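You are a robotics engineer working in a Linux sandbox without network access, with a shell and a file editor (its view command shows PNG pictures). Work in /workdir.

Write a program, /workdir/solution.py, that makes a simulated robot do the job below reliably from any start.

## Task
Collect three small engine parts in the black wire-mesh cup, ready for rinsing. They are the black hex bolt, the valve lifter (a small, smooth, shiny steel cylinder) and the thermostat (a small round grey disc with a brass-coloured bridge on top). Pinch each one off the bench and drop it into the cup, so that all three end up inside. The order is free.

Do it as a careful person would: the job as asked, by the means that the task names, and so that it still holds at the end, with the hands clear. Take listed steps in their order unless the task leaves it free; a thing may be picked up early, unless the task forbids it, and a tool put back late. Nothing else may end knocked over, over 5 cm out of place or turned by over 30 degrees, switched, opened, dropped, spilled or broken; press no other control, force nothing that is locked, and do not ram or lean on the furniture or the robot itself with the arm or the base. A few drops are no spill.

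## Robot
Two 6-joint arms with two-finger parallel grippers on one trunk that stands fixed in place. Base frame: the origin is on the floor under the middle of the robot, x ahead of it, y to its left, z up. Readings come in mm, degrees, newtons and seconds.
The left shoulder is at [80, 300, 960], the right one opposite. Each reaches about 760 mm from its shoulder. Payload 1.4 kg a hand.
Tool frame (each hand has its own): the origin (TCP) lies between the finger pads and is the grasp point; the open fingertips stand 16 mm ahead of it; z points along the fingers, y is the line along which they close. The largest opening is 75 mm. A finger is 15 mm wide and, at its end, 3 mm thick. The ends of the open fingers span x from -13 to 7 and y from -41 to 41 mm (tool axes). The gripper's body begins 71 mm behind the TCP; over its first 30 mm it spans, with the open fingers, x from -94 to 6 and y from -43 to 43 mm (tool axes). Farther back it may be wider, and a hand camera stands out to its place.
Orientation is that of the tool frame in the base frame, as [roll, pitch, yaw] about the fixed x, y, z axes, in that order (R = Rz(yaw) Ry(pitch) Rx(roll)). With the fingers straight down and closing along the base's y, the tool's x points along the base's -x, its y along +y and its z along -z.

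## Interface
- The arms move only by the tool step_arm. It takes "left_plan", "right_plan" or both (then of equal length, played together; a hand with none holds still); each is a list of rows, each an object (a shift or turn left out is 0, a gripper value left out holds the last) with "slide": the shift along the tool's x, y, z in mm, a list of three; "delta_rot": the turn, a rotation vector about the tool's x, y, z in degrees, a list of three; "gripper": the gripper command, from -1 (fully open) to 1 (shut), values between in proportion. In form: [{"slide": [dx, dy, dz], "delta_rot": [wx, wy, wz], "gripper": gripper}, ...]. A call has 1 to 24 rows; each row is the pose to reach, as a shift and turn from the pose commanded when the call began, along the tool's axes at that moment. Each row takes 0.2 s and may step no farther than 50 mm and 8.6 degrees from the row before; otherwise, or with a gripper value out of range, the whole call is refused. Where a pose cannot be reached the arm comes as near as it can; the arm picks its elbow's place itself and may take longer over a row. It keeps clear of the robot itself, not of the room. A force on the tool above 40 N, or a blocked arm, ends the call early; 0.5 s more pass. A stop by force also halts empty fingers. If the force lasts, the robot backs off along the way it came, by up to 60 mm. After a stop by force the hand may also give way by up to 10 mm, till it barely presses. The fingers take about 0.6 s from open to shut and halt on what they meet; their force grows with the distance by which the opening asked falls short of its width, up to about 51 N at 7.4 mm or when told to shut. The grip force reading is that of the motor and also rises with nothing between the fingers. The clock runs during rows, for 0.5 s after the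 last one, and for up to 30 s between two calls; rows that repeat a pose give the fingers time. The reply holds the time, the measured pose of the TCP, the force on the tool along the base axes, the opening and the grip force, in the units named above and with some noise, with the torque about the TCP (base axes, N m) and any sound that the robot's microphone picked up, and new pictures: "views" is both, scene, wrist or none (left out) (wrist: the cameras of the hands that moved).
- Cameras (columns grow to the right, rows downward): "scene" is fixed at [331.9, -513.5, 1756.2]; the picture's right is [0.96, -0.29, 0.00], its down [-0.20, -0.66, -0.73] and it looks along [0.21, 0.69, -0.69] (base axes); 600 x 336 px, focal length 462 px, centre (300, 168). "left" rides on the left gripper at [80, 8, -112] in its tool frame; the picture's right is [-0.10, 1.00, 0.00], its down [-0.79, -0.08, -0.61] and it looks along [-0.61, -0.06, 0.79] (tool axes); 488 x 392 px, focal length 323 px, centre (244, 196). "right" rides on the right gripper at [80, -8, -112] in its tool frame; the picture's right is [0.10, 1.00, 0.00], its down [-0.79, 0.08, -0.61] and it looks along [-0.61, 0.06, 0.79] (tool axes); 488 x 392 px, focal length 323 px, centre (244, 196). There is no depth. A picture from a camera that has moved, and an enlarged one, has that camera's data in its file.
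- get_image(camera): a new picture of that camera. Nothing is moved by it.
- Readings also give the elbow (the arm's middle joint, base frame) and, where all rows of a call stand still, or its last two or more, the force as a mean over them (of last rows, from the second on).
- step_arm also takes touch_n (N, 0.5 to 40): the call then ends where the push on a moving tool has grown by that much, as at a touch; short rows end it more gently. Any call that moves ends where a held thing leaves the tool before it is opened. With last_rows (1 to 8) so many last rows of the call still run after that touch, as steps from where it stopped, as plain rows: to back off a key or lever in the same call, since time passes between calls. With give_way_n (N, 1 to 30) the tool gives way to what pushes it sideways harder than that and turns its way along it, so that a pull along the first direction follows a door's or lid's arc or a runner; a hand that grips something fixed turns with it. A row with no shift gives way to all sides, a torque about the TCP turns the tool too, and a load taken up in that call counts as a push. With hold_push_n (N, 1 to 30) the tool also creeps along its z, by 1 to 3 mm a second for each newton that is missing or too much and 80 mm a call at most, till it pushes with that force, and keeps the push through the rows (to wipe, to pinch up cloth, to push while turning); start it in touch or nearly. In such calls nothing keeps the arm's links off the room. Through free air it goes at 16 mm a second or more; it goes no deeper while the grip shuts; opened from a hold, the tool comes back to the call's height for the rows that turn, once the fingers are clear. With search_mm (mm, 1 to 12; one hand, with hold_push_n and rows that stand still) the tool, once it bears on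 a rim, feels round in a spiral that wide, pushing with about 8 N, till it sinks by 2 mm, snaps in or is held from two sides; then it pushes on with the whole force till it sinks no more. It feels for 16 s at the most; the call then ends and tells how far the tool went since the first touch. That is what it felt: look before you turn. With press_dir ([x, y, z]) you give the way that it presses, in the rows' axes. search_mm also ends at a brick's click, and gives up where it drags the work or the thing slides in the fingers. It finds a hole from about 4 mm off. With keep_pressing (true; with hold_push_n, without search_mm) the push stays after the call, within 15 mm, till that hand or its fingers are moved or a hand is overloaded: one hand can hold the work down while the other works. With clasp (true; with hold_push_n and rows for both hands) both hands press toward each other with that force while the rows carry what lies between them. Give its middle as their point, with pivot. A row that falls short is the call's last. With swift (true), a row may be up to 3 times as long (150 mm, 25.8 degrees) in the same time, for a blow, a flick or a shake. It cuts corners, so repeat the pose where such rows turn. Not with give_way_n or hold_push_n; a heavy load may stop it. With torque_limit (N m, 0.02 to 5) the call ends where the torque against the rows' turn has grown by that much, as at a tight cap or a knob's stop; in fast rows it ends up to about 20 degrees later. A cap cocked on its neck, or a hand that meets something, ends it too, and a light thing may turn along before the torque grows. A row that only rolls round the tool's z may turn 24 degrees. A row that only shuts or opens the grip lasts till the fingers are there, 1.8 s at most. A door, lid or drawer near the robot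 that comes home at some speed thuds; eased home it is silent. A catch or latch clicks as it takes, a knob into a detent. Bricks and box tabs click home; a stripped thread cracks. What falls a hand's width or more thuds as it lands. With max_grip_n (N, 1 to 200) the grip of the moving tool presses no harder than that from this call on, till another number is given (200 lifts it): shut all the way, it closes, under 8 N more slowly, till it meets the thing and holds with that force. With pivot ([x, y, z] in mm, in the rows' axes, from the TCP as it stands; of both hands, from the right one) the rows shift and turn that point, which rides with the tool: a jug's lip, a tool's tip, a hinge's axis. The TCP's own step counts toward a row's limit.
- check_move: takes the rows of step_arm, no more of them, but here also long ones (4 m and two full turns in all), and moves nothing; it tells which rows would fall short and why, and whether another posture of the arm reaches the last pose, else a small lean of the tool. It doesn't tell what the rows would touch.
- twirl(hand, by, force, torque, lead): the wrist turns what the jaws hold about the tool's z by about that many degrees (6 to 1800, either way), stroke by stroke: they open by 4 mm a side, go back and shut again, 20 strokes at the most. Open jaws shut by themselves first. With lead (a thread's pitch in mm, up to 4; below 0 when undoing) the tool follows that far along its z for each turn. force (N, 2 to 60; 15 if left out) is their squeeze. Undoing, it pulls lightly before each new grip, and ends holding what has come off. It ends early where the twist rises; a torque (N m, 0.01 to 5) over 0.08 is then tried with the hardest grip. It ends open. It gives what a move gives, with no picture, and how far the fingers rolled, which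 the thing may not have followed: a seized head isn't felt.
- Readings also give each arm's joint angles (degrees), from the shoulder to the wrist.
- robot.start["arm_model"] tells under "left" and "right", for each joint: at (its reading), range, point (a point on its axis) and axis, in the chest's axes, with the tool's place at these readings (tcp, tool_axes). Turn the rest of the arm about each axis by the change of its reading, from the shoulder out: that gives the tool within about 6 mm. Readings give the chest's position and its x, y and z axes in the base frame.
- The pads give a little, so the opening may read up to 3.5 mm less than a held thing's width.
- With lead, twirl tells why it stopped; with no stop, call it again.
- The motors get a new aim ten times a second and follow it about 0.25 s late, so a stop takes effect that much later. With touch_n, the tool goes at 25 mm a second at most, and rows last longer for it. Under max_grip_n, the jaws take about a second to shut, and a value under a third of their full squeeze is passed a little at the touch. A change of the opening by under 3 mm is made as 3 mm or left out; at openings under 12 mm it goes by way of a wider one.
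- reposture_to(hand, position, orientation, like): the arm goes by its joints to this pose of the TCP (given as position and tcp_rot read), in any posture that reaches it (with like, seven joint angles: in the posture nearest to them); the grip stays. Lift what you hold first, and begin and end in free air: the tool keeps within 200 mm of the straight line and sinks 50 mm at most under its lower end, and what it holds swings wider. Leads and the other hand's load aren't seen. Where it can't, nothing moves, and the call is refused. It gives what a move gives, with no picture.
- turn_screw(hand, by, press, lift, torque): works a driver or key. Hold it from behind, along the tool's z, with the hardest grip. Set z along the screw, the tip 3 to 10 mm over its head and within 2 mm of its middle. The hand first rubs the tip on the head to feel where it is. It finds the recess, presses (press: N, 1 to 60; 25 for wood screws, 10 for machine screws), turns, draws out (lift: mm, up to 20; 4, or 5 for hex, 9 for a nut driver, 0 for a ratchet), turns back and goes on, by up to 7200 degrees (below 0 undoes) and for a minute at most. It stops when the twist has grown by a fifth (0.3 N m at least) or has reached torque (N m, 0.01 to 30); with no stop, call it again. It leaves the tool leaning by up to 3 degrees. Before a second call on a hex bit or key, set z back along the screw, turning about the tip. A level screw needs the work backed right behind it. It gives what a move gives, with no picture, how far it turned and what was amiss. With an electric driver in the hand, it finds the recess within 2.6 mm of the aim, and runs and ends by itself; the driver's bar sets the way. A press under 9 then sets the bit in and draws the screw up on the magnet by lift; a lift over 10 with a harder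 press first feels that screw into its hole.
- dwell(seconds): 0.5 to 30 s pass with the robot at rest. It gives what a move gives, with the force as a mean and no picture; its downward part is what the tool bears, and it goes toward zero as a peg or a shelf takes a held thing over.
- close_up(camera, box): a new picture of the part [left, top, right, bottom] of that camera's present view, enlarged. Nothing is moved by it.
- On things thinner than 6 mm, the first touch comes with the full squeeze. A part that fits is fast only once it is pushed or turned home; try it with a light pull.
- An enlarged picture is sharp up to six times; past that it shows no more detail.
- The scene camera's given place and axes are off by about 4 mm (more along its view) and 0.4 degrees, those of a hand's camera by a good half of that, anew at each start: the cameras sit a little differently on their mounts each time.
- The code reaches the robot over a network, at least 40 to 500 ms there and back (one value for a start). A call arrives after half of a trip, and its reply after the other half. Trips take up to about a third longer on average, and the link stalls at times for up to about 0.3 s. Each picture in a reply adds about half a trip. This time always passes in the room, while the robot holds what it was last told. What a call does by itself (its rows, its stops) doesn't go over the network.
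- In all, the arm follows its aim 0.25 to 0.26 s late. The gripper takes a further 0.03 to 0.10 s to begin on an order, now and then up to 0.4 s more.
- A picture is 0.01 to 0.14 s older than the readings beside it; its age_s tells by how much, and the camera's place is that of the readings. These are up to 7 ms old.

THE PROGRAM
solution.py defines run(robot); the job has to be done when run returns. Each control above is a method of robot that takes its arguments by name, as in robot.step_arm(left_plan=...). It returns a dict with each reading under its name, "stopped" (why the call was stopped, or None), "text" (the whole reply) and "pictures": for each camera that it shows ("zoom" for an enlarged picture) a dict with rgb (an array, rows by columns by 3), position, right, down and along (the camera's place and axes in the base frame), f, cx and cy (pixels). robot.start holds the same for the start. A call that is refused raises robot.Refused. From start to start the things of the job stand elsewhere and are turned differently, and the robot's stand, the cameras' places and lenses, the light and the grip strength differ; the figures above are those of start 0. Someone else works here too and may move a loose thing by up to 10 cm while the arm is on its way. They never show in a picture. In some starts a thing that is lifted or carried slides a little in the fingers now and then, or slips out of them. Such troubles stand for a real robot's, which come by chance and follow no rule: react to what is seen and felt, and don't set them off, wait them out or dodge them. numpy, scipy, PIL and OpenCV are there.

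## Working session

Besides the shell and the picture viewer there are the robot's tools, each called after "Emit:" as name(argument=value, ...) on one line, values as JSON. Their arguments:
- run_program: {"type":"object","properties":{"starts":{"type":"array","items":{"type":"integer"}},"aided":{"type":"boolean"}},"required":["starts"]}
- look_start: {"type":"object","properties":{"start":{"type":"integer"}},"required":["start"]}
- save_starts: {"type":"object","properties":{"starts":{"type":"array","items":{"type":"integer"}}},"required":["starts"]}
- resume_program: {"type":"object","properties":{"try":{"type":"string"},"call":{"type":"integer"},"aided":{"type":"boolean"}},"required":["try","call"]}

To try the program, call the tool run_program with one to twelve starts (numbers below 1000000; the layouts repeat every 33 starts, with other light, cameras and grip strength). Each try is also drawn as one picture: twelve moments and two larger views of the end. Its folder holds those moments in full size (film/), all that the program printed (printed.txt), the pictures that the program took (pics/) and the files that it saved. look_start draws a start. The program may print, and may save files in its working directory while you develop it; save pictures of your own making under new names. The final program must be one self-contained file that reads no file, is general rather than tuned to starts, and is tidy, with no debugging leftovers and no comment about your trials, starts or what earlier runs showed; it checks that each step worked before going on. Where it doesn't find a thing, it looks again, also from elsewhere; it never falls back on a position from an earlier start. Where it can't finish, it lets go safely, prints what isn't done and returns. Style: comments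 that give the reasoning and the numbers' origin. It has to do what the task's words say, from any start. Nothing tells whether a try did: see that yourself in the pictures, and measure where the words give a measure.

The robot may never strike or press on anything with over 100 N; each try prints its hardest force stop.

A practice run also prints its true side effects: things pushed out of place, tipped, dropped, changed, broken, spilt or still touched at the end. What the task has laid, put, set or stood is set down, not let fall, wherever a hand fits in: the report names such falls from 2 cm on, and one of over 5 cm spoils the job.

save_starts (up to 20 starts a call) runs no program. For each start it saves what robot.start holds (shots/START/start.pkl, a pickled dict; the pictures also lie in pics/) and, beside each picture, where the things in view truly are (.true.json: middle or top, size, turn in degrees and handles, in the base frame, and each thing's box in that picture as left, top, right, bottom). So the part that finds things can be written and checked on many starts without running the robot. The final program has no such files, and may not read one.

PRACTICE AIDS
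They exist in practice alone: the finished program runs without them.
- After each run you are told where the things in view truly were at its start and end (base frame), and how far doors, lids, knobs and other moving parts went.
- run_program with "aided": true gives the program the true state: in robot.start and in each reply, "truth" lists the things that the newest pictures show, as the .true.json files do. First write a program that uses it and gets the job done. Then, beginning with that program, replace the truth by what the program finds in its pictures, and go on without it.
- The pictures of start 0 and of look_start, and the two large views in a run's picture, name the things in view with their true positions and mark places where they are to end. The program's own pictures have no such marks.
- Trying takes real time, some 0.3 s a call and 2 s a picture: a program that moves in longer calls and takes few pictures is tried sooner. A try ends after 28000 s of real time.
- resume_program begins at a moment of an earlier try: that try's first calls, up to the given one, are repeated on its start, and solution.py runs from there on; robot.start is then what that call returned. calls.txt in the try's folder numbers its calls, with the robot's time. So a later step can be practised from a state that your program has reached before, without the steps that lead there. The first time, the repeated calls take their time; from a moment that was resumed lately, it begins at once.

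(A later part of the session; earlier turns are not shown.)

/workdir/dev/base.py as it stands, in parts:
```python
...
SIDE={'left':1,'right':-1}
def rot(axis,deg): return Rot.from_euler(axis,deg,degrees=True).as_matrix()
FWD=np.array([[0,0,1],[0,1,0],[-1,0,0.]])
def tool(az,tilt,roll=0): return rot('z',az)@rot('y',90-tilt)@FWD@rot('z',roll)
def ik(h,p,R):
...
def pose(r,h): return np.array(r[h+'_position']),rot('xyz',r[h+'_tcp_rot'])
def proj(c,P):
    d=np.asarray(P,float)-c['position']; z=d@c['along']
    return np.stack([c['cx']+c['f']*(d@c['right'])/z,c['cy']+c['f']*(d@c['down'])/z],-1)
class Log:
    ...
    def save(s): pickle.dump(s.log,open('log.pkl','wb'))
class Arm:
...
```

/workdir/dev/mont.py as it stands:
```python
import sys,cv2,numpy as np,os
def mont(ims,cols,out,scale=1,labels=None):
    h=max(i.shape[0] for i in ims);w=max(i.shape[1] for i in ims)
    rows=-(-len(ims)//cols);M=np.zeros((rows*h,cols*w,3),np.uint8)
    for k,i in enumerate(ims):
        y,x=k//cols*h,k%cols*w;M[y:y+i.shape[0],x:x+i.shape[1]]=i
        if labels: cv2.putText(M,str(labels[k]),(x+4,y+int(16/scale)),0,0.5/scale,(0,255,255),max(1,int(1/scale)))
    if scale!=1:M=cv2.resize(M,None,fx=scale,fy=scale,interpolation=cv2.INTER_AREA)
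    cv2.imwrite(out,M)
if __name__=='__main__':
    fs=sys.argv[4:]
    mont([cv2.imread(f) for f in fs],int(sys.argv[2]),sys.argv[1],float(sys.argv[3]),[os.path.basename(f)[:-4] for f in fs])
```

```bash
cd /workdir; grep ' cmd ' runs/004_start0/printed.txt | cut -d q -f1 | head -42; sed -n 1,3p runs/004_start0/calls.txt | cut -c1-200; python3 -c "
import pickle,sys
sys.path.insert(0,'dev')
from mont import *
L=pickle.load(open('runs/004_start0/log.pkl','rb'))
std=set(L[1][2])
for i,(n,k,r) in enumerate(L):
    e={k:v for k,v in r.items() if k not in std and 'times' not in k}
    if e and i: print(i,e)
ims=[(i,c['rgb']) for i,(n,k,r) in enumerate(L) for c in r['pictures'].values() if i]
g=lambda a:(255*(a[...,::-1]/255)**.7).astype(np.uint8)
A=[x for x in ims if x[0]<17 and x[0] not in (2,8,11)];mont([g(x[1]) for x in A],3,'dev/a.png',.9,[x[0] for x in A])
A=[x for x in ims if 29<x[0]<59];mont([g(x[1]) for x in A],5,'dev/b.png',.55,[x[0] for x in A])
"
```

```text
1 left cmd [ 392.9  298.7 1052.1] err [ 0.6  0.5 -4.1] [-0.2  0.3 -0.1] F [-0.2, -0.1, -2.1] w 75.0 0.0 None 
2 left cmd [ 460.  220. 1080.] err [-4.4  3.6 -0.2] [-0.   0.3  0.7] F [-3.7, 1.2, -3.8] w 75.0 0.0 None 
5 left cmd [ 400.  300. 1130.] err [ 2.8 -1.4 -2.8] [-0.1  0.2 -0.7] F [0.8, -0.7, -0.1] w 75.0 0.1 None 
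7 left cmd [ 480.  200. 1200.] err [-1.7  1.6 -1.3] [-0.2  0.7  0.5] F [0.6, 0.3, -0.2] w 75.0 0.2 None 
8 left cmd [ 600.  100. 1230.] err [-2.4  1.6  6.3] [ 0.2 -0.4 -0.1] F [-0.4, -0.4, 1.8] w 75.0 0.2 None 
11 left cmd [ 600.  100. 1230.] err [-1.6  2.4  5.4] [-0.3 -0.3 -0.2] F [0.1, 0.1, 1.7] w 75.0 0.0 None 
14 left cmd [ 600.  100. 1230.] err [-1.5  2.4  5.3] [-0.4 -0.3 -0.2] F [-2.3, 1.2, 0.9] w 26.2 0.1 None 
16 left cmd [ 460.  180. 1100.] err [-0.5 -0.1  3.4] [ 0.4 -1.  -0.2] F [-2.3, 0.1, -0.5] w 0.0 37.5 None 
17 left cmd [ 500.   50. 1010.] err [0.9 3.  4.2] [ 0.1 -0.7  0.5] F [-6.7, 4.3, -3.5] w 0.0 38.2 None 
18 left cmd [500.  50. 950.] err [ 1.4  2.1 -3.6] [0.3 0.4 0.1] F [5.0, -3.6, 1.2] w 0.0 37.8 None 
19 left cmd [500.  50. 925.] err [-0.3  2.9 -4.5] [0.5 0.6 0.1] F [4.4, -2.3, 1.3] w 0.0 37.6 None 
20 left cmd [500.  50. 915.] err [ 0.4  2.5 -0.5] [0.3 0.4 0.1] F [7.2, -2.4, 4.3] w 0.0 38.1 None 
21 left cmd [500.  50. 910.] err [0.3 2.5 4.5] [0.2 0.1 0.1] F [4.5, -2.9, 4.8] w 0.0 37.6 None 
22 left cmd [500.  50. 905.] err [0.2 2.5 9.2] [ 0.1 -0.   0.1] F [6.4, -2.5, 5.7] w 0.0 36.9 None 
23 left cmd [500.  50. 900.] err [ 0.1  2.6 14. ] [-0.1 -0.4  0.1] F [5.0, -2.1, 6.5] w 0.0 37.9 None 
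24 left cmd [500.  50. 895.] err [ 0.   2.3 18.8] [-0.2 -0.6  0.1] F [0.8, -0.2, 7.7] w 0.0 37.4 None 
25 left cmd [500.  50. 890.] err [-0.2  2.3 23.6] [-0.4 -0.8  0.1] F [2.8, -1.2, 9.6] w 0.0 37.5 None 
27 left cmd [500.  50. 950.] err [0.6 2.4 0.1] [ 0.  -0.1  0.1] F [-3.6, 2.6, -2.7] w 0.0 38.1 None 
28 left cmd [500.  50. 890.] err [ 0.8  2.8 60.6] [ 0.1 -0.   0.1] F [-3.7, 2.0, -1.1] w 0.0 38.0 stopped in row 3 (left hand): the force on the tool changed by as much as was asked; the commanded pose now lies on the row's line, as far along as the tool got 
29 left cmd [ 500.   50. 1010.] err [-0.7 -1.4 -0.3] [ 0.4 -0.2  0.3] F [-7.3, 4.2, -4.0] w 75.0 0.0 None 
30 left cmd [ 573.5  177.9 1007.6] err [ 0.  -3.4 -7. ] [ 0.3  0.7 -0.1] F [6.5, -2.0, 2.3] w 75.0 0.1 None 
31 left cmd [607.9 169.7 965.5] err [-5.1 -2.4  0.3] [0.3 0.5 0. ] F [-6.5, 1.9, -2.0] w 75.0 0.2 None 
33 left cmd [636. 163. 931.] err [-4.9 -3.4  1.8] [0.3 0.2 0.1] F [-6.3, 0.9, -0.4] w 75.0 0.0 None 
34 left cmd [636. 163. 931.] err [-3.3 -2.6  2.2] [0.  0.2 0.1] F [-6.7, 1.6, 0.3] w 20.1 51.1 None 
36 left cmd [617.2 167.5 984. ] err [ -3.8  -1.8 -17.9] [0.6 2.3 0.1] F [-7.2, 1.5, -5.1] w 20.1 51.1 None 
38 left cmd [ 560.  200. 1070.] err [-2.7 -5.1 -9.8] [ 0.4  1.6 -0.7] F [3.2, -0.4, 0.6] w 20.1 51.3 None 
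39 left cmd [ 707.  221. 1060.] err [-7.8 -4.5 -9.9] [0.2 2.3 0.2] F [-9.1, 0.4, -2.6] w 20.1 51.2 None 
40 left cmd [ 787.  211. 1050.] err [ -4.6  -6.2 -11. ] [0.2 2.2 0.2] F [-11.0, 0.9, -3.9] w 20.1 50.9 None 
42 left cmd [ 787.  211. 1050.] err [ -6.4  -7.1 -17.2] [0.4 3.5 0.2] F [5.5, -1.1, 2.8] w 74.9 0.1 None 
44 left cmd [ 560.  200. 1070.] err [ 3.7 -3.8  5.8] [0.4 3.5 0.2] F [2.9, 0.7, -0.4] w 74.9 0.0 None 
45 left cmd [ 479.9   -7.  1002.9] err [-1.7 -1.8 18.3] [0.4 2.6 0.6] F [-9.8, 6.5, -5.9] w 74.9 0.1 None 
46 left cmd [504.7 -25.1 957.3] err [-6.4 -0.4 17. ] [0.9 3.2 0.7] F [-6.3, 4.9, -2.2] w 74.9 0.1 None 
48 left cmd [525. -40. 920.] err [-8.2 -1.1 19.3] [0.5 3.  0.5] F [-5.5, 4.0, -1.0] w 74.9 0.1 None 
49 left cmd [525. -40. 920.] err [-5.5 -3.  18.5] [0.2 2.3 0.4] F [0.8, -1.6, 1.0] w 5.0 50.6 None 
51 left cmd [511.5 -30.1 974.9] err [-6.  -3.5  5. ] [1.  3.2 0.5] F [-6.5, 4.6, -2.4] w 5.0 51.3 None 
53 left cmd [ 560.  200. 1070.] err [-0.4 -4.4 -6.6] [0.7 5.  0.3] F [9.6, -2.3, 3.6] w 5.0 51.1 None 
54 left cmd [ 707.  221. 1060.] err [ -6.   -5.2 -14.2] [0.6 5.5 0.4] F [-3.9, 0.4, -1.9] w 5.0 50.8 None 
55 left cmd [ 787.  211. 1050.] err [ -4.2  -4.9 -15.6] [0.5 4.7 0.7] F [-10.2, 0.7, -3.9] w 5.0 51.0 None 
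57 left cmd [ 787.  211. 1050.] err [ -6.   -5.8 -19.3] [0.6 5.7 0.6] F [-6.8, 0.2, -1.9] w 74.5 0.1 None 
59 left cmd [ 560.  200. 1070.] err [ 4.  -4.   0.6] [0.3 3.3 0.3] F [-3.8, 1.8, -3.8] w 74.5 0.1 None 
60 left cmd [ 514.7  130.1 1014.5] err [15.  23.1 23.9] [-16.7  -4.7  30.1] F [2.4, -1.4, 1.1] w 41.5 0.0 None 
61 left cmd [523.7 126.7 960.3] err [23.  12.6 20.4] [-16.2  -3.5  29.4] F [8.2, -3.0, 3.1] w 41.5 0.1 None 
1 2.0 s step_arm
2 3.5 s step_arm
3 3.6 s close_up
14 {'left_mean force': [-1.87, 1.42, -0.43], 'right_mean force': [0.13, -0.02, -0.14]}
26 {'taken': ''}
28 {'stopped in row 3 (left hand)': "the force on the tool changed by as much as was asked; the commanded pose now lies on the row's line, as far along as the tool got"}
34 {'left_mean force': [-7.18, 1.64, -0.23], 'right_mean force': [0.13, -0.02, 0.1]}
42 {'left_mean force': [4.04, -0.57, 1.17], 'left hand out of reach, approached as far as the arm can': 'row 1 (row 1: the arm is stretched; short by 0.0 mm and 3.0 degrees)', 'right_mean force': [-0.01, -0.18, -0.07], 'heard': 'thud'}
49 {'left_mean force': [0.57, -0.58, 0.94], 'right_mean force': [0.18, -0.11, 0.19]}
51 {'left hand out of reach, approached as far as the arm can': "row 2 (row 2: the arm can't take that pose from this posture; short by 8.0 mm and 0.0 degrees)"}
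57 {'left_mean force': [-7.9, 0.83, -1.64], 'right_mean force': [0.14, -0.05, 0.07]}
60 {'left hand out of reach, approached as far as the arm can': 'row 12 (row 12: joint 4 at its end (1 is at the shoulder); short by 5.0 mm and 6.0 degrees)'}
64 {'left_mean force': [1.02, -0.13, 1.19], 'right_mean force': [0.05, -0.28, 0.01]}
70 {'stops so far': '1, the hardest at 40 N', 'stopped in row 3 (left hand)': 'the force on the tool passed its limit at 40 N (the readings are from after the stop); the commanded pose is now the measured one'}
72 {'left_mean force': [-8.46, 1.62, 1.77], 'right_mean force': [0.0, -0.11, -0.03], 'stops so far': '1, the hardest at 40 N'}
74 {'stops so far': '1, the hardest at 40 N'}
```

View /workdir/dev/a.png

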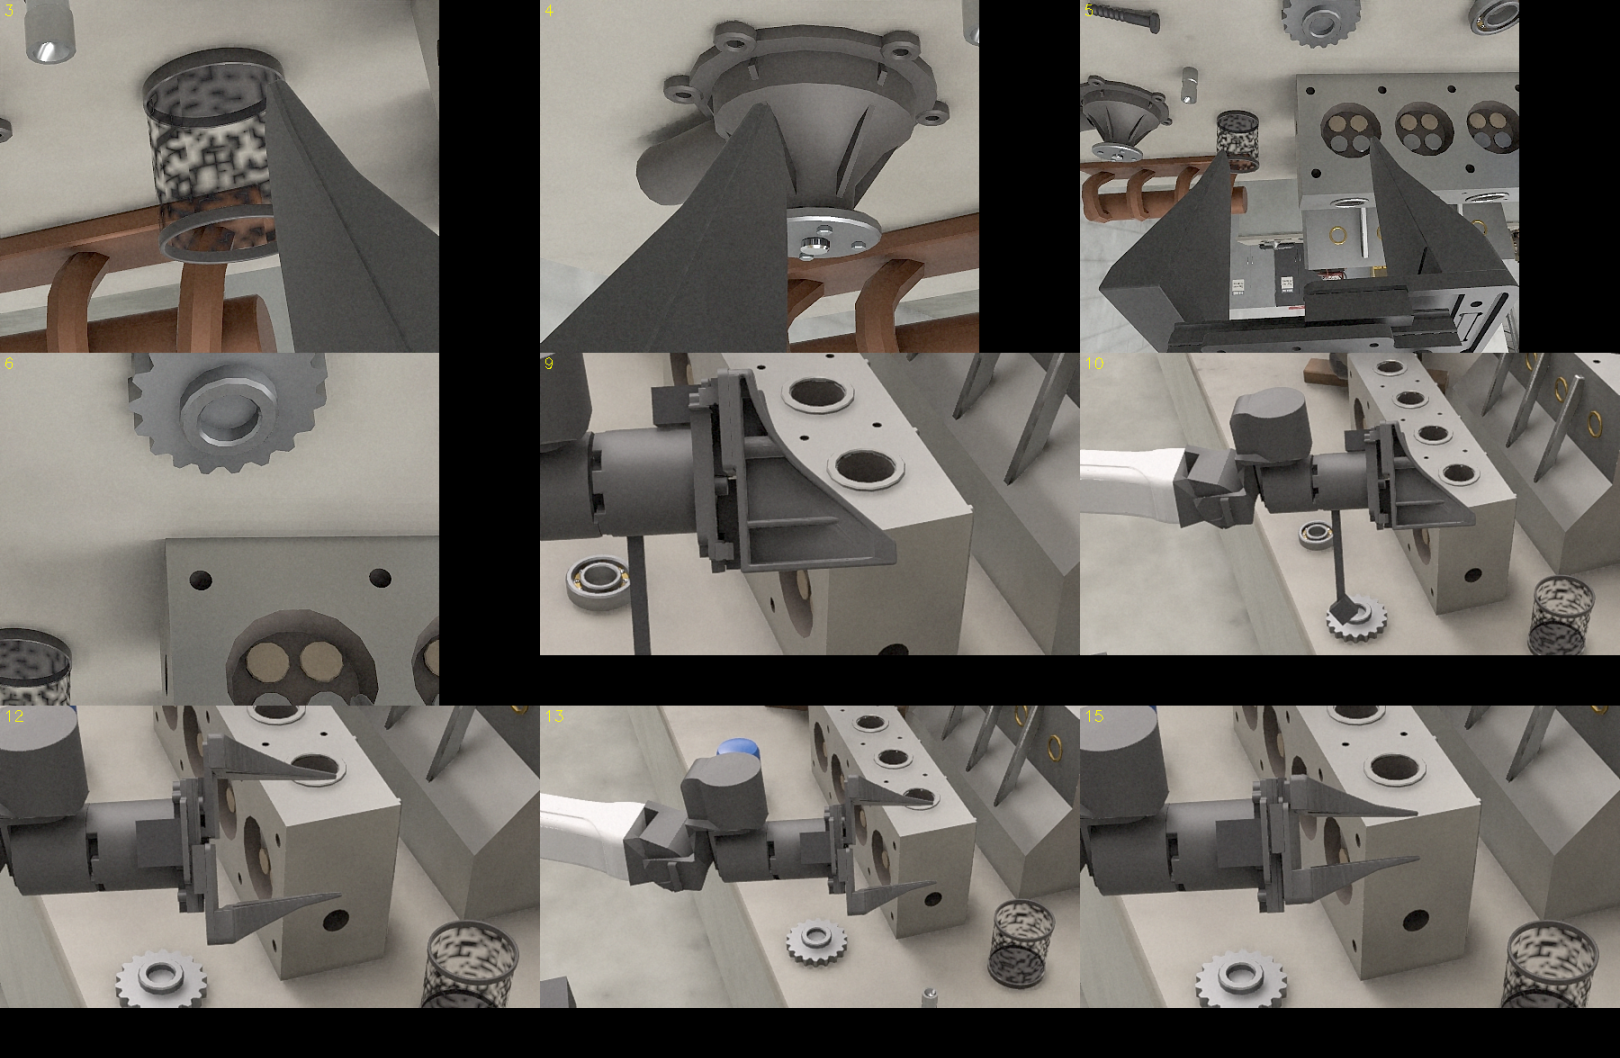

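View /workdir/dev/b.png

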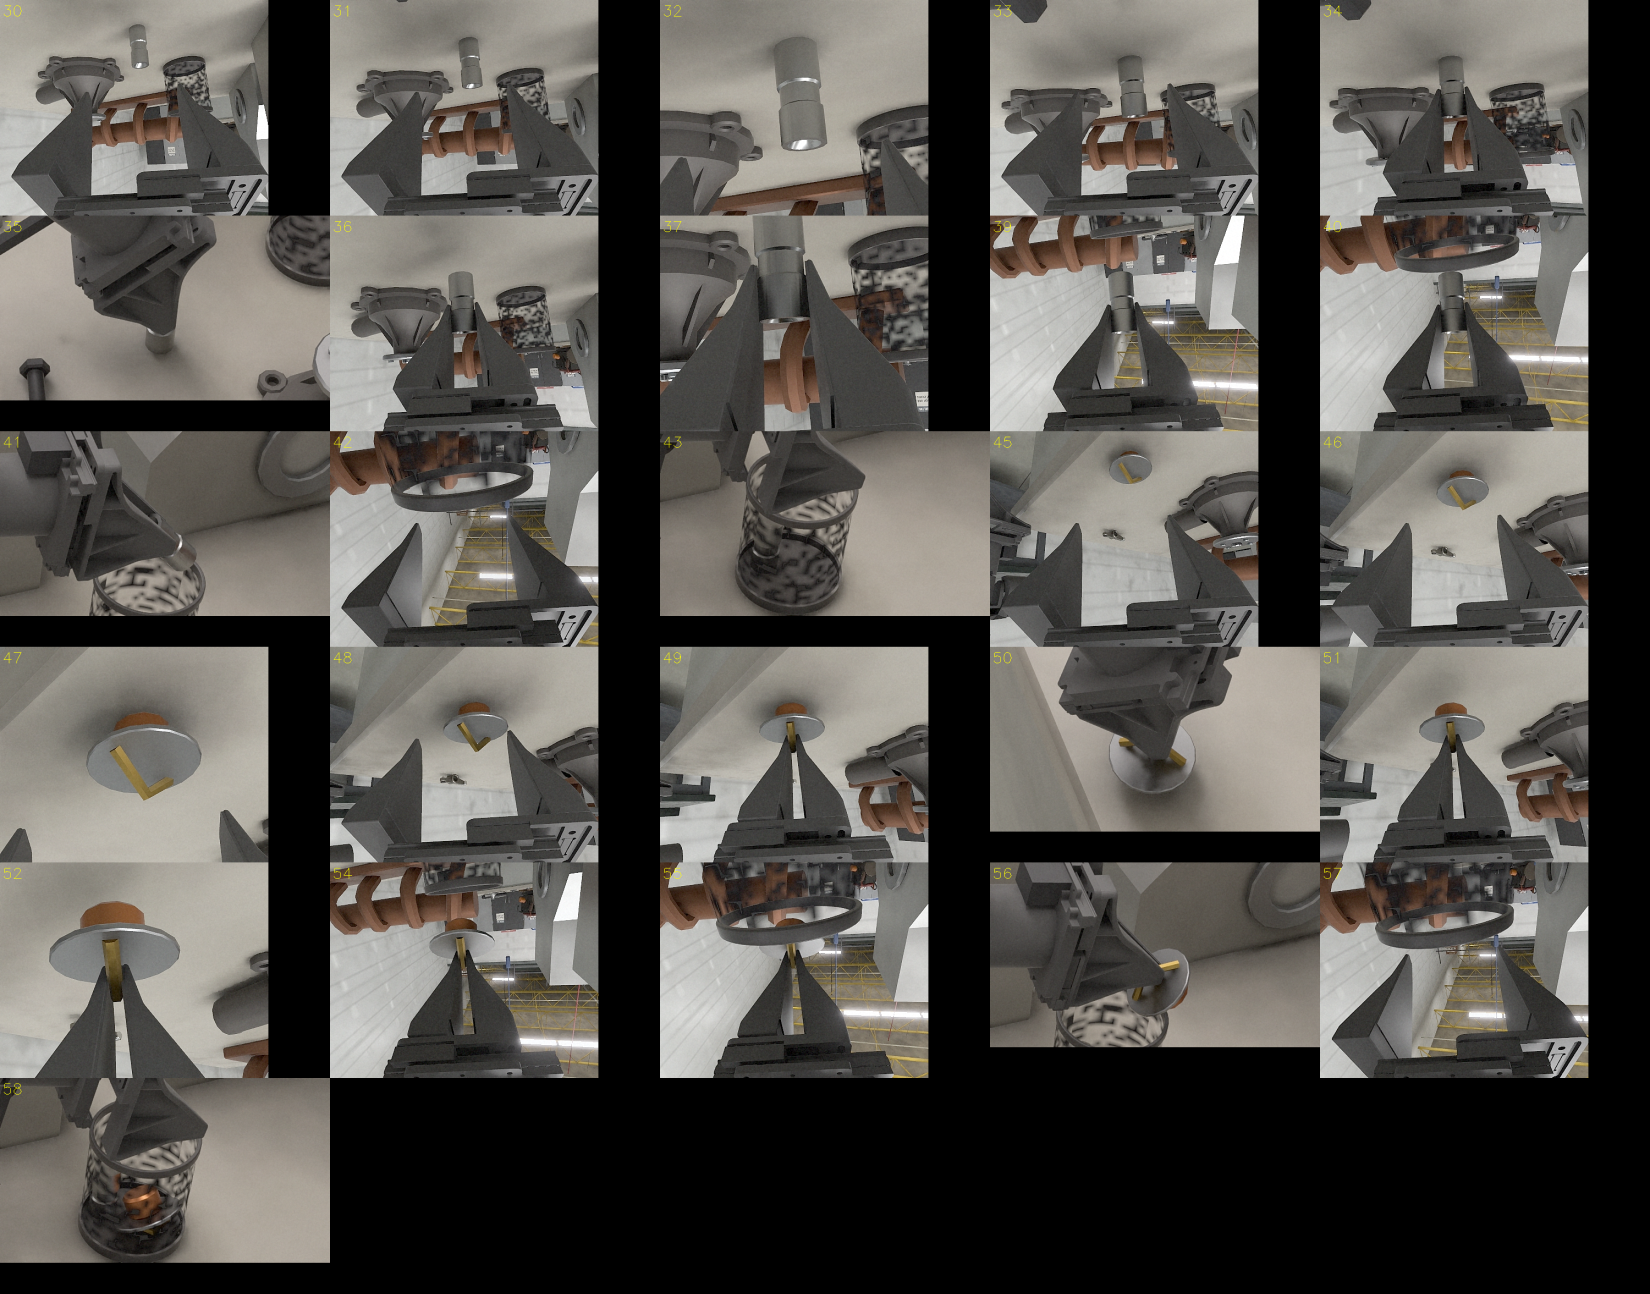

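```bash
cd /workdir; cat >> dev/base.py <<'E'
def fk(h,q):
    s=SIDE[h];az=-s*q[0];pitch=q[4]+q[1]+q[3]-90
    R=rot('z',az)@rot('YZX',[pitch,s*(q[5]-90),-s*q[6]])@FWD
    w=np.array([20,0,0])+rot('y',q[1])@[0,0,264]+rot('y',q[1]+q[3]-90)@[245,0,60]+rot('y',pitch)@[74,0,0]
    return rot('z',az)@w+[60,300*s,960]+R@[44,0,166.3],R
E
cat > dev/e3.py <<'E'
def run(robot):
    rb=Log(robot);rec=[]
    try:
      for h in ('right','left'):
        s=SIDE[h]
        a=Arm(rb,h)
        a.go(a.p+[-20,0,160],tool(0,20))
        def sync():
            r=rb.reposture_to(hand=h,position=a.p.tolist(),orientation=Rot.from_matrix(a.R).as_euler('xyz',degrees=True).tolist(),like=ik(h,a.p,a.R)[0].tolist())
            print('SYNC',r['t'],pose(r,h)[0]-a.p,r['stopped'],[ (k,v) for k,v in r.items() if k not in rb.log[1][2]]);
        sync()
        def go(p,R,tag,**k):
            q0=ik(h,*pose(rb.last,h))[0]
            r=a.go(p,R,**k);rec.append((h,tag,ik(h,a.p,a.R)[0],q0,ik(h,*pose(r,h))[0],r[h+'_joint angles']))
            for k,v in r.items():
                if 'reach' in k:print('SHORT',v)
        if h=='right':
          for tl,z in ((85,1040),(40,1000)):
            for x in np.arange(790,835,3) if tl==85 else np.arange(620,665,3):
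                p=np.array([x,300*s,z]);R=tool(0,tl)
                r=rb.check_move(**{h+'_plan':[{'slide':(a.R.T@(p-a.p)).tolist(),'delta_rot':Rot.from_matrix(a.R.T@R).as_rotvec(degrees=True).tolist()}]})
                q,d=ik(h,p,R);print('CHK',tl,x,round(d,1),q[3].round(1),r['text'][:150])
        rng=np.random.default_rng(0)
        for i in range(6):
            p=np.array([rng.uniform(430,520),s*rng.uniform(50,200),rng.uniform(1040,1070)]);tl=rng.uniform(36,50)
            if i%2: p+=[170,-s*30,70];tl+=35
            R=tool(np.degrees(np.arctan2(p[1]-300*s,p[0]-60)),tl,rng.uniform(-50,50)*(i%2==0))
            go(p,R,'big');go(p,R,'hold')
            for j in range(5): go(a.p+rng.normal(0,5,3),R,'small')
            go(a.p+[0,0,-20],R,'slow',step=4);go(a.p+[0,0,20],R,'slow',step=4)
            go(np.array([380,300*s,1060]),tool(0,25),'home')
        sync()
    finally: rb.save();pickle.dump(rec,open('rec.pkl','wb'));print(' '*3000)
E
cat dev/base.py dev/e3.py > solution.py
```

```text
(no output)
```

Emit:
run_program(starts=[0], aided=true)

```text
start 0: the program ran to its end; ended at 188 s after 156 calls; force stops 0; side effects: none; picture: runs/005_start0/film.png
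truly, at the start (base frame, mm): hex bolt middle [531.0, 124.0, 911.0], turned -103.0 degrees; pen pot middle [787.0, 211.0, 950.0], turned -115.0 degrees; gummed valve lifter middle [636.0, 163.0, 925.0], turned -22.0 degrees; thermostat middle [525.0, -40.0, 912.0], turned 1.0 degrees; timing gear middle [527.0, 341.0, 913.0], turned -90.0 degrees; ball bearing middle [516.0, 548.0, 910.0], turned -88.0 degrees; twin-cam head middle [706.0, 559.0, 996.0], turned -90.0 degrees; water pump middle [722.0, -1.0, 948.0], turned -87.0 degrees
truly, at the end (base frame, mm): hex bolt middle [531.0, 124.0, 911.0], turned -103.0 degrees; pen pot middle [787.0, 211.0, 950.0], turned -115.0 degrees; gummed valve lifter middle [636.0, 163.0, 925.0], turned -22.0 degrees; thermostat middle [525.0, -40.0, 912.0], turned 1.0 degrees; timing gear middle [527.0, 341.0, 913.0], turned -90.0 degrees; ball bearing middle [516.0, 548.0, 910.0], turned -88.0 degrees; rocker arm middle [707.0, -246.0, 912.0], turned 4.0 degrees; twin-cam head middle [706.0, 559.0, 996.0], turned -90.0 degrees
```

```bash
cd /workdir; D=$(ls -d runs/*|tail -1); grep -E 'SYNC|CHK|SHORT' $D/printed.txt | cut -c1-170; python3 -c "
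import pickle,numpy as np
np.set_printoptions(precision=2,suppress=True,linewidth=170,floatmode='fixed',sign=' ')
for h,tag,qc,q0,q1,qr in pickle.load(open('$D/rec.pkl','rb'))[:40]:
    k=[0,1,3,4,5,6];print(h[0],tag.ljust(5),'moved',(q1-q0)[k],'cmd-q',(qc-q1)[k])
"
```

```text
SYNC 2.7 [ 1.1 -0.5 -4. ] None []
CHK 85 790 496.0 45.9 every row is in reach
CHK 85 793 498.9 43.5 every row is in reach
CHK 85 796 501.8 40.9 every row is in reach
CHK 85 799 504.7 38.1 every row is in reach
CHK 85 802 507.5 34.8 every row is in reach
CHK 85 805 510.4 31.0 every row is in reach
CHK 85 808 513.3 26.0 every row is in reach
CHK 85 811 516.2 15.7 every row is in reach
CHK 85 814 519.0 13.8 right hand would fall short: row 1 (row 1: the arm is stretched; short by 4.0 mm and 0.0 degrees; no clear posture reaches the last pose from here; 
CHK 85 817 521.9 13.8 right hand would fall short: row 1 (row 1: the arm is stretched; short by 8.0 mm and 1.0 degrees; no clear posture reaches the last pose from here; 
CHK 85 820 524.8 13.8 right hand would fall short: row 1 (row 1: the arm is stretched; short by 13.0 mm and 2.0 degrees; no clear posture reaches the last pose from here)
CHK 85 823 527.7 13.8 right hand would fall short: row 1 (row 1: the arm is stretched; short by 18.0 mm and 2.0 degrees; no clear posture reaches the last pose from here)
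CHK 85 826 530.6 13.8 right hand would fall short: row 1 (row 1: the arm is stretched; short by 23.0 mm and 3.0 degrees; no clear posture reaches the last pose from here)
CHK 85 829 533.5 13.8 right hand would fall short: row 1 (row 1: the arm is stretched; short by 26.0 mm and 4.0 degrees; no clear posture reaches the last pose from here)
CHK 85 832 536.4 13.8 right hand would fall short: row 1 (row 1: the arm is stretched; short by 32.0 mm and 4.0 degrees; no clear posture reaches the last pose from here)
CHK 40 620 489.3 50.9 every row is in reach
CHK 40 623 491.9 49.1 every row is in reach
CHK 40 626 494.5 47.2 every row is in reach
CHK 40 629 497.1 45.1 every row is in reach
CHK 40 632 499.7 42.9 every row is in reach
CHK 40 635 502.3 40.5 every row is in reach
CHK 40 638 504.8 37.9 every row is in reach
CHK 40 641 507.4 34.9 every row is in reach
CHK 40 644 510.1 31.5 every row is in reach
CHK 40 647 512.7 27.3 every row is in reach
CHK 40 650 515.3 20.8 every row is in reach
CHK 40 653 517.9 13.8 every row is in reach
CHK 40 656 520.5 13.8 right hand would fall short: row 1 (row 1: the arm can't take that pose from this posture; short by 6.0 mm and 0.0 degrees; no clear posture reaches
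CHK 40 659 523.1 13.8 right hand would fall short: row 1 (row 1: the arm can't take that pose from this posture; short by 10.0 mm and 0.0 degrees; no clear posture reache
CHK 40 662 525.8 13.8 right hand would fall short: row 1 (row 1: the arm can't take that pose from this posture; short by 17.0 mm and 1.0 degrees; no clear posture reache
SYNC 93.9 [ 4.1  0.3 -0.6] None []
SYNC 96.6 [ 0.9  0.6 -3.6] None []
SYNC 187.8 [ 3.4 -0.3  0.1] None []
r big   moved [ 22.99  18.19 -17.18 -17.64  -1.92  28.42] cmd-q [ 0.04  0.46 -0.16 -0.55 -0.00  0.53]
r hold  moved [-0.03  0.07 -0.08  0.09 -0.06  0.00] cmd-q [ 0.07  0.40 -0.09 -0.65  0.06  0.52]
r small moved [ 0.60  1.02 -2.49  0.54  0.23  0.51] cmd-q [ 0.20  0.75 -0.63  0.46  0.26  0.61]
r small moved [-0.26 -0.21  2.03 -0.73 -0.00 -0.00] cmd-q [-0.15 -0.71  0.42 -0.20 -0.10  0.11]
r small moved [-1.45 -1.06  1.92 -0.47 -0.46 -0.96] cmd-q [-0.24 -0.76  0.28 -0.35 -0.54 -0.17]
r small moved [-0.16 -1.84  2.85 -1.05 -0.13 -0.05] cmd-q [-0.24 -0.80  0.61 -0.59 -0.51 -0.25]
r small moved [ 0.17 -0.03  0.06  0.23  0.07  0.04] cmd-q [-0.05 -0.71 -0.73  0.39 -0.37  0.01]
r slow  moved [ 0.05 -0.54  4.34 -3.93 -0.02  0.01] cmd-q [-0.10 -0.94  0.55 -0.53 -0.36 -0.00]
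r slow  moved [-0.07 -0.03 -4.49  3.83 -0.02 -0.08] cmd-q [-0.03 -0.14 -0.58  0.49 -0.34  0.07]
r home  moved [-21.64 -18.88  13.23  16.57   2.19 -27.42] cmd-q [-0.08 -0.57  0.28  0.29  0.08 -0.26]
r big   moved [ 25.54  21.92  -8.30 -68.13   0.47   0.11] cmd-q [ 0.10  0.74 -0.49 -0.81 -0.39 -0.37]
r hold  moved [-0.04 -0.00  0.00 -0.00 -0.14 -0.01] cmd-q [ 0.14  0.74 -0.49 -0.81 -0.25 -0.36]
r small moved [-0.19  0.02  0.39 -1.40 -0.29 -0.05] cmd-q [-0.13  0.41  0.61 -0.58 -0.42 -0.39]
r small moved [ 0.15 -0.01  1.86 -1.14  0.04  0.01] cmd-q [-0.02  0.03  0.44 -0.73 -0.21 -0.36]
r small moved [-0.03  0.00 -0.02  0.02 -0.03 -0.01] cmd-q [-0.03 -0.27  0.27 -0.26 -0.21 -0.36]
r small moved [ 0.09 -0.06  0.19 -0.43  0.09  0.01] cmd-q [ 0.03  0.19  0.26 -0.41 -0.16 -0.34]
r small moved [ 0.38  0.09 -1.31  1.12  0.18  0.01] cmd-q [ 0.15  0.39 -0.53  0.28  0.15 -0.27]
r slow  moved [ 0.11  0.00  3.31 -3.51  0.11  0.01] cmd-q [ 0.03  0.43  0.64 -0.73  0.04 -0.28]
r slow  moved [-0.01  0.02 -3.51  3.49 -0.01 -0.00] cmd-q [ 0.04  0.36 -0.34  0.31  0.04 -0.28]
r home  moved [-25.95 -22.28   7.75  69.83  -0.27   0.04] cmd-q [-0.13 -0.29 -0.07  0.46 -0.08 -0.39]
r big   moved [ 26.46  16.88 -13.47 -18.72   0.59 -10.08] cmd-q [ 0.20  0.56 -0.41 -0.47  0.12 -0.23]
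r hold  moved [ 0.01 -0.02 -0.00  0.02  0.00  0.01] cmd-q [ 0.19  0.58 -0.41 -0.49  0.11 -0.24]
r small moved [ 1.17  0.84 -3.26  1.56  0.47  0.24] cmd-q [ 0.07  0.83 -0.90  0.62  0.32  0.32]
r small moved [ 0.20  3.23 -4.84  1.69  0.18  0.06] cmd-q [ 0.10  0.57 -0.54  0.45  0.29  0.42]
r small moved [ 0.40 -0.08  0.11  0.28  0.28  0.34] cmd-q [ 0.10 -0.48  0.12  0.52  0.27  0.39]
r small moved [ 0.60 -0.65  0.42  0.35  0.31  0.44] cmd-q [ 0.20 -0.87  0.60  0.33  0.42  0.48]
r small moved [-0.53 -0.21  1.02 -0.09 -0.12 -0.11] cmd-q [-0.27 -0.86  0.65 -0.47 -0.11 -0.16]
r slow  moved [-0.13 -1.34  6.43 -4.90  0.08  0.03] cmd-q [-0.14 -0.77  0.56 -0.67 -0.19 -0.19]
r slow  moved [-0.07  0.11 -5.00  3.98 -0.05 -0.02] cmd-q [-0.07  0.37 -0.78  0.46 -0.14 -0.18]
r home  moved [-28.22 -18.26  17.97  16.03  -1.57   8.63] cmd-q [-0.02 -0.80  0.53  0.27 -0.27  0.07]
r big   moved [ 23.27  28.56 -15.05 -67.21  -0.01   0.36] cmd-q [ 0.18  0.54 -0.07 -0.89 -0.26 -0.29]
r hold  moved [-0.00  0.00 -0.05  0.05 -0.00  0.02] cmd-q [ 0.18  0.54 -0.02 -0.94 -0.26 -0.31]
r small moved [ 1.00  0.55 -2.24  0.80  0.40  0.03] cmd-q [ 0.12  0.61 -0.23  0.10  0.27 -0.16]
r small moved [-0.95 -0.03  0.05 -0.12 -0.63 -0.14] cmd-q [-0.31  0.25  0.26  0.07 -0.45 -0.29]
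r small moved [ 0.09  0.79 -0.56  0.17 -0.01  0.01] cmd-q [-0.01  0.75 -0.44 -0.13 -0.05 -0.22]
r small moved [-0.98  1.51 -1.49 -0.01 -0.76 -0.16] cmd-q [-0.17  0.73 -0.49 -0.06 -0.41 -0.27]
r small moved [-0.10  1.29 -4.14  2.35 -0.10 -0.00] cmd-q [-0.26  0.94 -1.00  0.74 -0.50 -0.30]
r slow  moved [-0.03 -0.00  3.75 -3.24 -0.03 -0.00] cmd-q [-0.23  0.47  0.56 -0.85 -0.47 -0.30]
r slow  moved [ 0.02  0.17 -4.10  3.43  0.02  0.00] cmd-q [-0.26  0.77 -0.64  0.55 -0.50 -0.30]
r home  moved [-22.40 -33.13  23.89  63.75   0.92   0.10] cmd-q [ 0.04 -0.49  0.48  0.31 -0.07 -0.15]
```

```bash
cd /workdir; cat > dev/fitlib.py <<'E'
exec(open('/workdir/dev/base.py').read())
import sys; sys.path.insert(0,'/workdir/dev')
from mont import mont
def unit(v): return v/np.linalg.norm(v,axis=-1,keepdims=True)
class Prism:
    def __init__(s,lo,hi,spacing=2.5,solid=True):
        n=len(lo);nx=np.roll(np.arange(n),-1);mid=(lo.mean(0)+hi.mean(0))/2
        N=np.vstack([np.cross(lo[nx]-lo,hi-lo),[np.cross(lo[1]-lo[0],lo[2]-lo[0])],[np.cross(hi[1]-hi[0],hi[2]-hi[0])]]);on=np.vstack([lo,lo[:1],hi[:1]])
        N=unit(N);N*=np.sign(((on-mid)*N).sum(1))[:,None];s.N=N;s.d=(N*on).sum(1);s.solid=solid
        P=[];T=[];F=[];S=[]
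        for i in range(n):
            for a,b,f,sh in ((lo[i],lo[nx[i]],(i,n),1),(hi[i],hi[nx[i]],(i,n+1),1),(lo[i],hi[i],(i,(i-1)%n),n<=6)):
                k=max(1,round(np.linalg.norm(b-a)/spacing))
                for t in (np.arange(k)+.5)/k:P.append(a+(b-a)*t);T.append(unit(b-a));F.append(f);S.append(sh)
        s.P,s.T,s.F,s.S=np.array(P),np.array(T),np.array(F),np.array(S,bool)
def cyl(r,z0,z1,n=32,r1=None,ph=0,**k):
    a=np.arange(n)*2*np.pi/n+ph;c=np.c_[np.cos(a),np.sin(a),a*0]
    return Prism(c*r+[0,0,z0],c*(r1 or r)+[0,0,z1],**k)
def outline(pieces,eye):
    Ps=[];Ts=[];Os=[]
    for p in pieces:
        fr=(p.N@eye>p.d)[p.F];sil=fr[:,0]!=fr[:,1];keep=sil|(fr[:,0]&p.S)
        P,T,O=p.P[keep],p.T[keep],sil[keep]
        for o in pieces:
            if o is p or not o.solid or not len(P):continue
            a=P@o.N.T-o.d+.15;b=(o.N@eye-o.d+.15)[None]
            t=a/(a-b+1e-12)
            tin=np.where(a>0,np.where(b>0,9,t),0).max(1);tout=np.where((b>0)&(a<=0),t,1).min(1)
            v=tin>=tout;P,T,O=P[v],T[v],O[v]
        Ps.append(P);Ts.append(T);Os.append(O)
    return np.vstack(Ps),np.vstack(Ts),np.concatenate(Os)
def edges(img,uv,nrm,rng):
    s=np.arange(-rng-1,rng+1.01,.5);tan=nrm[:,::-1]*[1,-1];prof=0
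    for k in (-1.5,0,1.5):
        g=(uv[:,None]+nrm[:,None]*s[None,:,None]+tan[:,None]*k-.5).astype(np.float32)
        prof=prof+cv2.remap(img,g[...,0],g[...,1],cv2.INTER_CUBIC,borderMode=cv2.BORDER_REPLICATE)/3
    m=np.linalg.norm(prof[:,2:]-prof[:,:-2],axis=2);s=s[2:-2]
    a,b,c=m[:,:-2],m[:,1:-1],m[:,2:];pk=(b>=a)&(b>c)
    w=b**2/(b**2+.035**2)
    j=np.argmax(pk*w*np.exp(-.5*(s/(.7*rng))**2),1);i=np.arange(len(j))
    a,b,c=a[i,j],b[i,j],c[i,j]
    return s[j]+np.clip(.25*(a-c)/(a-2*b+c-1e-9),-.5,.5),(w*pk)[i,j]
def prep(c):
    if 'img' not in c:c['img']=cv2.GaussianBlur(np.log(c['rgb'].astype(np.float32)+20),(0,0),.7)
    return c['img']
def fit(x,build,sig,rngs,mask=None):
    """build(x)-> list of (cam, pieces, R, t)"""
    x=np.array(x,float);x0=x.copy();sig=np.array(sig,float)
    for rng in rngs:
        obs=[]
        for c,pcs,R,t in build(x):
            P,T,O=outline(pcs,R.T@(c['position']-t));uv=proj(c,P@R.T+t);tn=unit(proj(c,(P+.1*T)@R.T+t)-uv);n=tn[:,::-1]*[1,-1]
            d,w=edges(prep(c),uv,n,rng);H,W=c['rgb'].shape[:2]
            w=w*((uv>3)&(uv<[W-3,H-3])).all(1)
            if mask:w=w*mask(c,uv)
            obs.append((P,n,(uv*n).sum(1)+d,w))
        res=lambda x:np.concatenate([(proj(c,P@R.T+t)*n).sum(1)-d for (c,_,R,t),(P,n,d,w) in zip(build(x),obs)])
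        w=np.concatenate([o[3] for o in obs]);r=res(x)
        J=np.stack([(res(x+e)-r)/.01 for e in np.eye(len(x))*.01],1);dx=0*x
        for it in range(5):
            ww=w/(1+((r+J@dx)/max(.5,rng/4))**2)
            A=J.T@(J*ww[:,None])+np.diag(1/sig**2);dx=-np.linalg.solve(A,J.T@(ww*r)+(x-x0)/sig**2)
        x=x+dx
    return x,np.sqrt(np.diag(np.linalg.inv(A))),(w*(abs(r+J@dx)<1)).sum()/max(1,(w>0).sum())
def draw(c,items,k=2):
    im=cv2.resize((255*(c['rgb'][...,::-1]/255)**.65).astype(np.uint8),None,fx=k,fy=k,interpolation=cv2.INTER_CUBIC);U=[]
    for cc,pcs,R,t in items:
        P,T,O=outline(pcs,R.T@(cc['position']-t));U.append(proj(cc,P@R.T+t)*k)
        for u,o in zip(U[-1],O):cv2.circle(im,(int(u[0]),int(u[1])),1,(0,255,0) if o else (0,160,255),-1)
    return im,np.vstack(U)
def rv(w):return Rot.from_rotvec(w,degrees=True).as_matrix()
def bar(s,x0=20,z0=20.5,z1=35,th=2.5,hw=2.5):
    sq=np.array([[0,-hw,-th],[0,hw,-th],[0,hw,th],[0,-hw,th]])
    return Prism(sq+[s*x0,0,z0],sq+[0,0,z1])
M={'lifter':[cyl(10.5,0,19),cyl(9.3,19,28),cyl(10.5,28,48)],
'thermostat':[cyl(13,0,18),cyl(26,18,21),bar(1),bar(-1)],
'bolt':[cyl(11,-34.5,-26,6,ph=np.pi/6),cyl(6,-26,34.5,16)],
'cup':[cyl(40,0,7,48,solid=False),cyl(40,92,98,48,solid=False)]}
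E
cat > dev/t2.py <<'E'
exec(open('dev/fitlib.py').read())
L3=pickle.load(open('runs/003_start0/log.pkl','rb'));L4=pickle.load(open('runs/004_start0/log.pkl','rb'))
T={'lifter':(np.eye(3),[636,163,901]),'thermostat':(np.eye(3),[525,-40,901]),'bolt':(rot('z',-103)@rot('y',93),[531,124,909]),'cup':(np.eye(3),[787,211,901])}
ims=[]
for L,i,n,uv in ((L3,1,'bolt',(296,173)),(L3,15,'bolt',(252,140)),(L3,3,'lifter',(287,207)),(L4,32,'lifter',(247,90)),(L3,4,'thermostat',(296,190)),(L4,47,'thermostat',(256,150)),(L3,2,'cup',(282,250)),(L4,3,'cup',(237,88))):
    c=L[i][2]['pictures']['zoom'];R,t=T[n];t=np.array(t,float)
    z=(t-c['position'])@c['along'];t=c['position']+z*(c['along']+c['right']*(uv[0]-c['cx'])/c['f']+c['down']*(uv[1]-c['cy'])/c['f'])
    b=lambda x:[(c,M[n],rv(x[3:])@R,t+x[:3])]
    x,sd,q=fit(np.zeros(6),b,[10]*3+[4]*3,[14,10,8,6,4,3,2,2]);print(n,i,x,sd,round(q,2),'range err',round(x[:3]@unit(t-c['position']),1))
    im,U=draw(c,b(x),2);m=((U.min(0)+U.max(0))/2).astype(int);h=int((U.max(0)-U.min(0)).max()/2+20)
    ims.append(cv2.resize(cv2.getRectSubPix(im,(2*h,2*h),m.tolist()),(440,440),interpolation=cv2.INTER_AREA))
mont(ims,4,'dev/a.png')
E
python3 dev/t2.py
```

```text
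bolt 1 [  3.2   9.  -14.6  -0.5   1.1   0.3] [1.2 4.  5.2 0.7 1.3 0.2] 0.68 range err 17.3
bolt 15 [ 6.1 -2.2 -5.   0.2  2.2 -1.4] [0.4 0.1 0.4 0.5 1.  0.6] 0.7 range err 8.2
lifter 3 [ 0.1  0.5 -1.7 -0.1 -0.1  0.4] [1.3 2.9 3.8 0.4 0.2 3.9] 0.65 range err 1.6
lifter 32 [ 2.8 -1.  -2.6  0.4  5.4  1.6] [0.3 0.1 0.2 0.3 0.4 3.6] 0.76 range err 3.9
thermostat 4 [-1.  -0.7  5.7  0.8  0.5  2.1] [0.5 1.1 1.8 0.4 0.4 0.5] 0.73 range err -5.4
thermostat 47 [-3.7  2.9  2.9  1.4  3.4 -1.2] [0.3 0.2 0.2 0.2 0.2 0.5] 0.68 range err -5.5
cup 2 [ 3.3  7.3 -8.7  0.7 -0.  -1.4] [0.4 0.6 0.7 0.1 0.1 1.6] 0.68 range err 11.8
cup 3 [ 0.8 -1.2  0.3 -0.7 -1.8  1.9] [0.5 0.1 0.3 0.1 0.1 2.5] 0.56 range err 0.6
```

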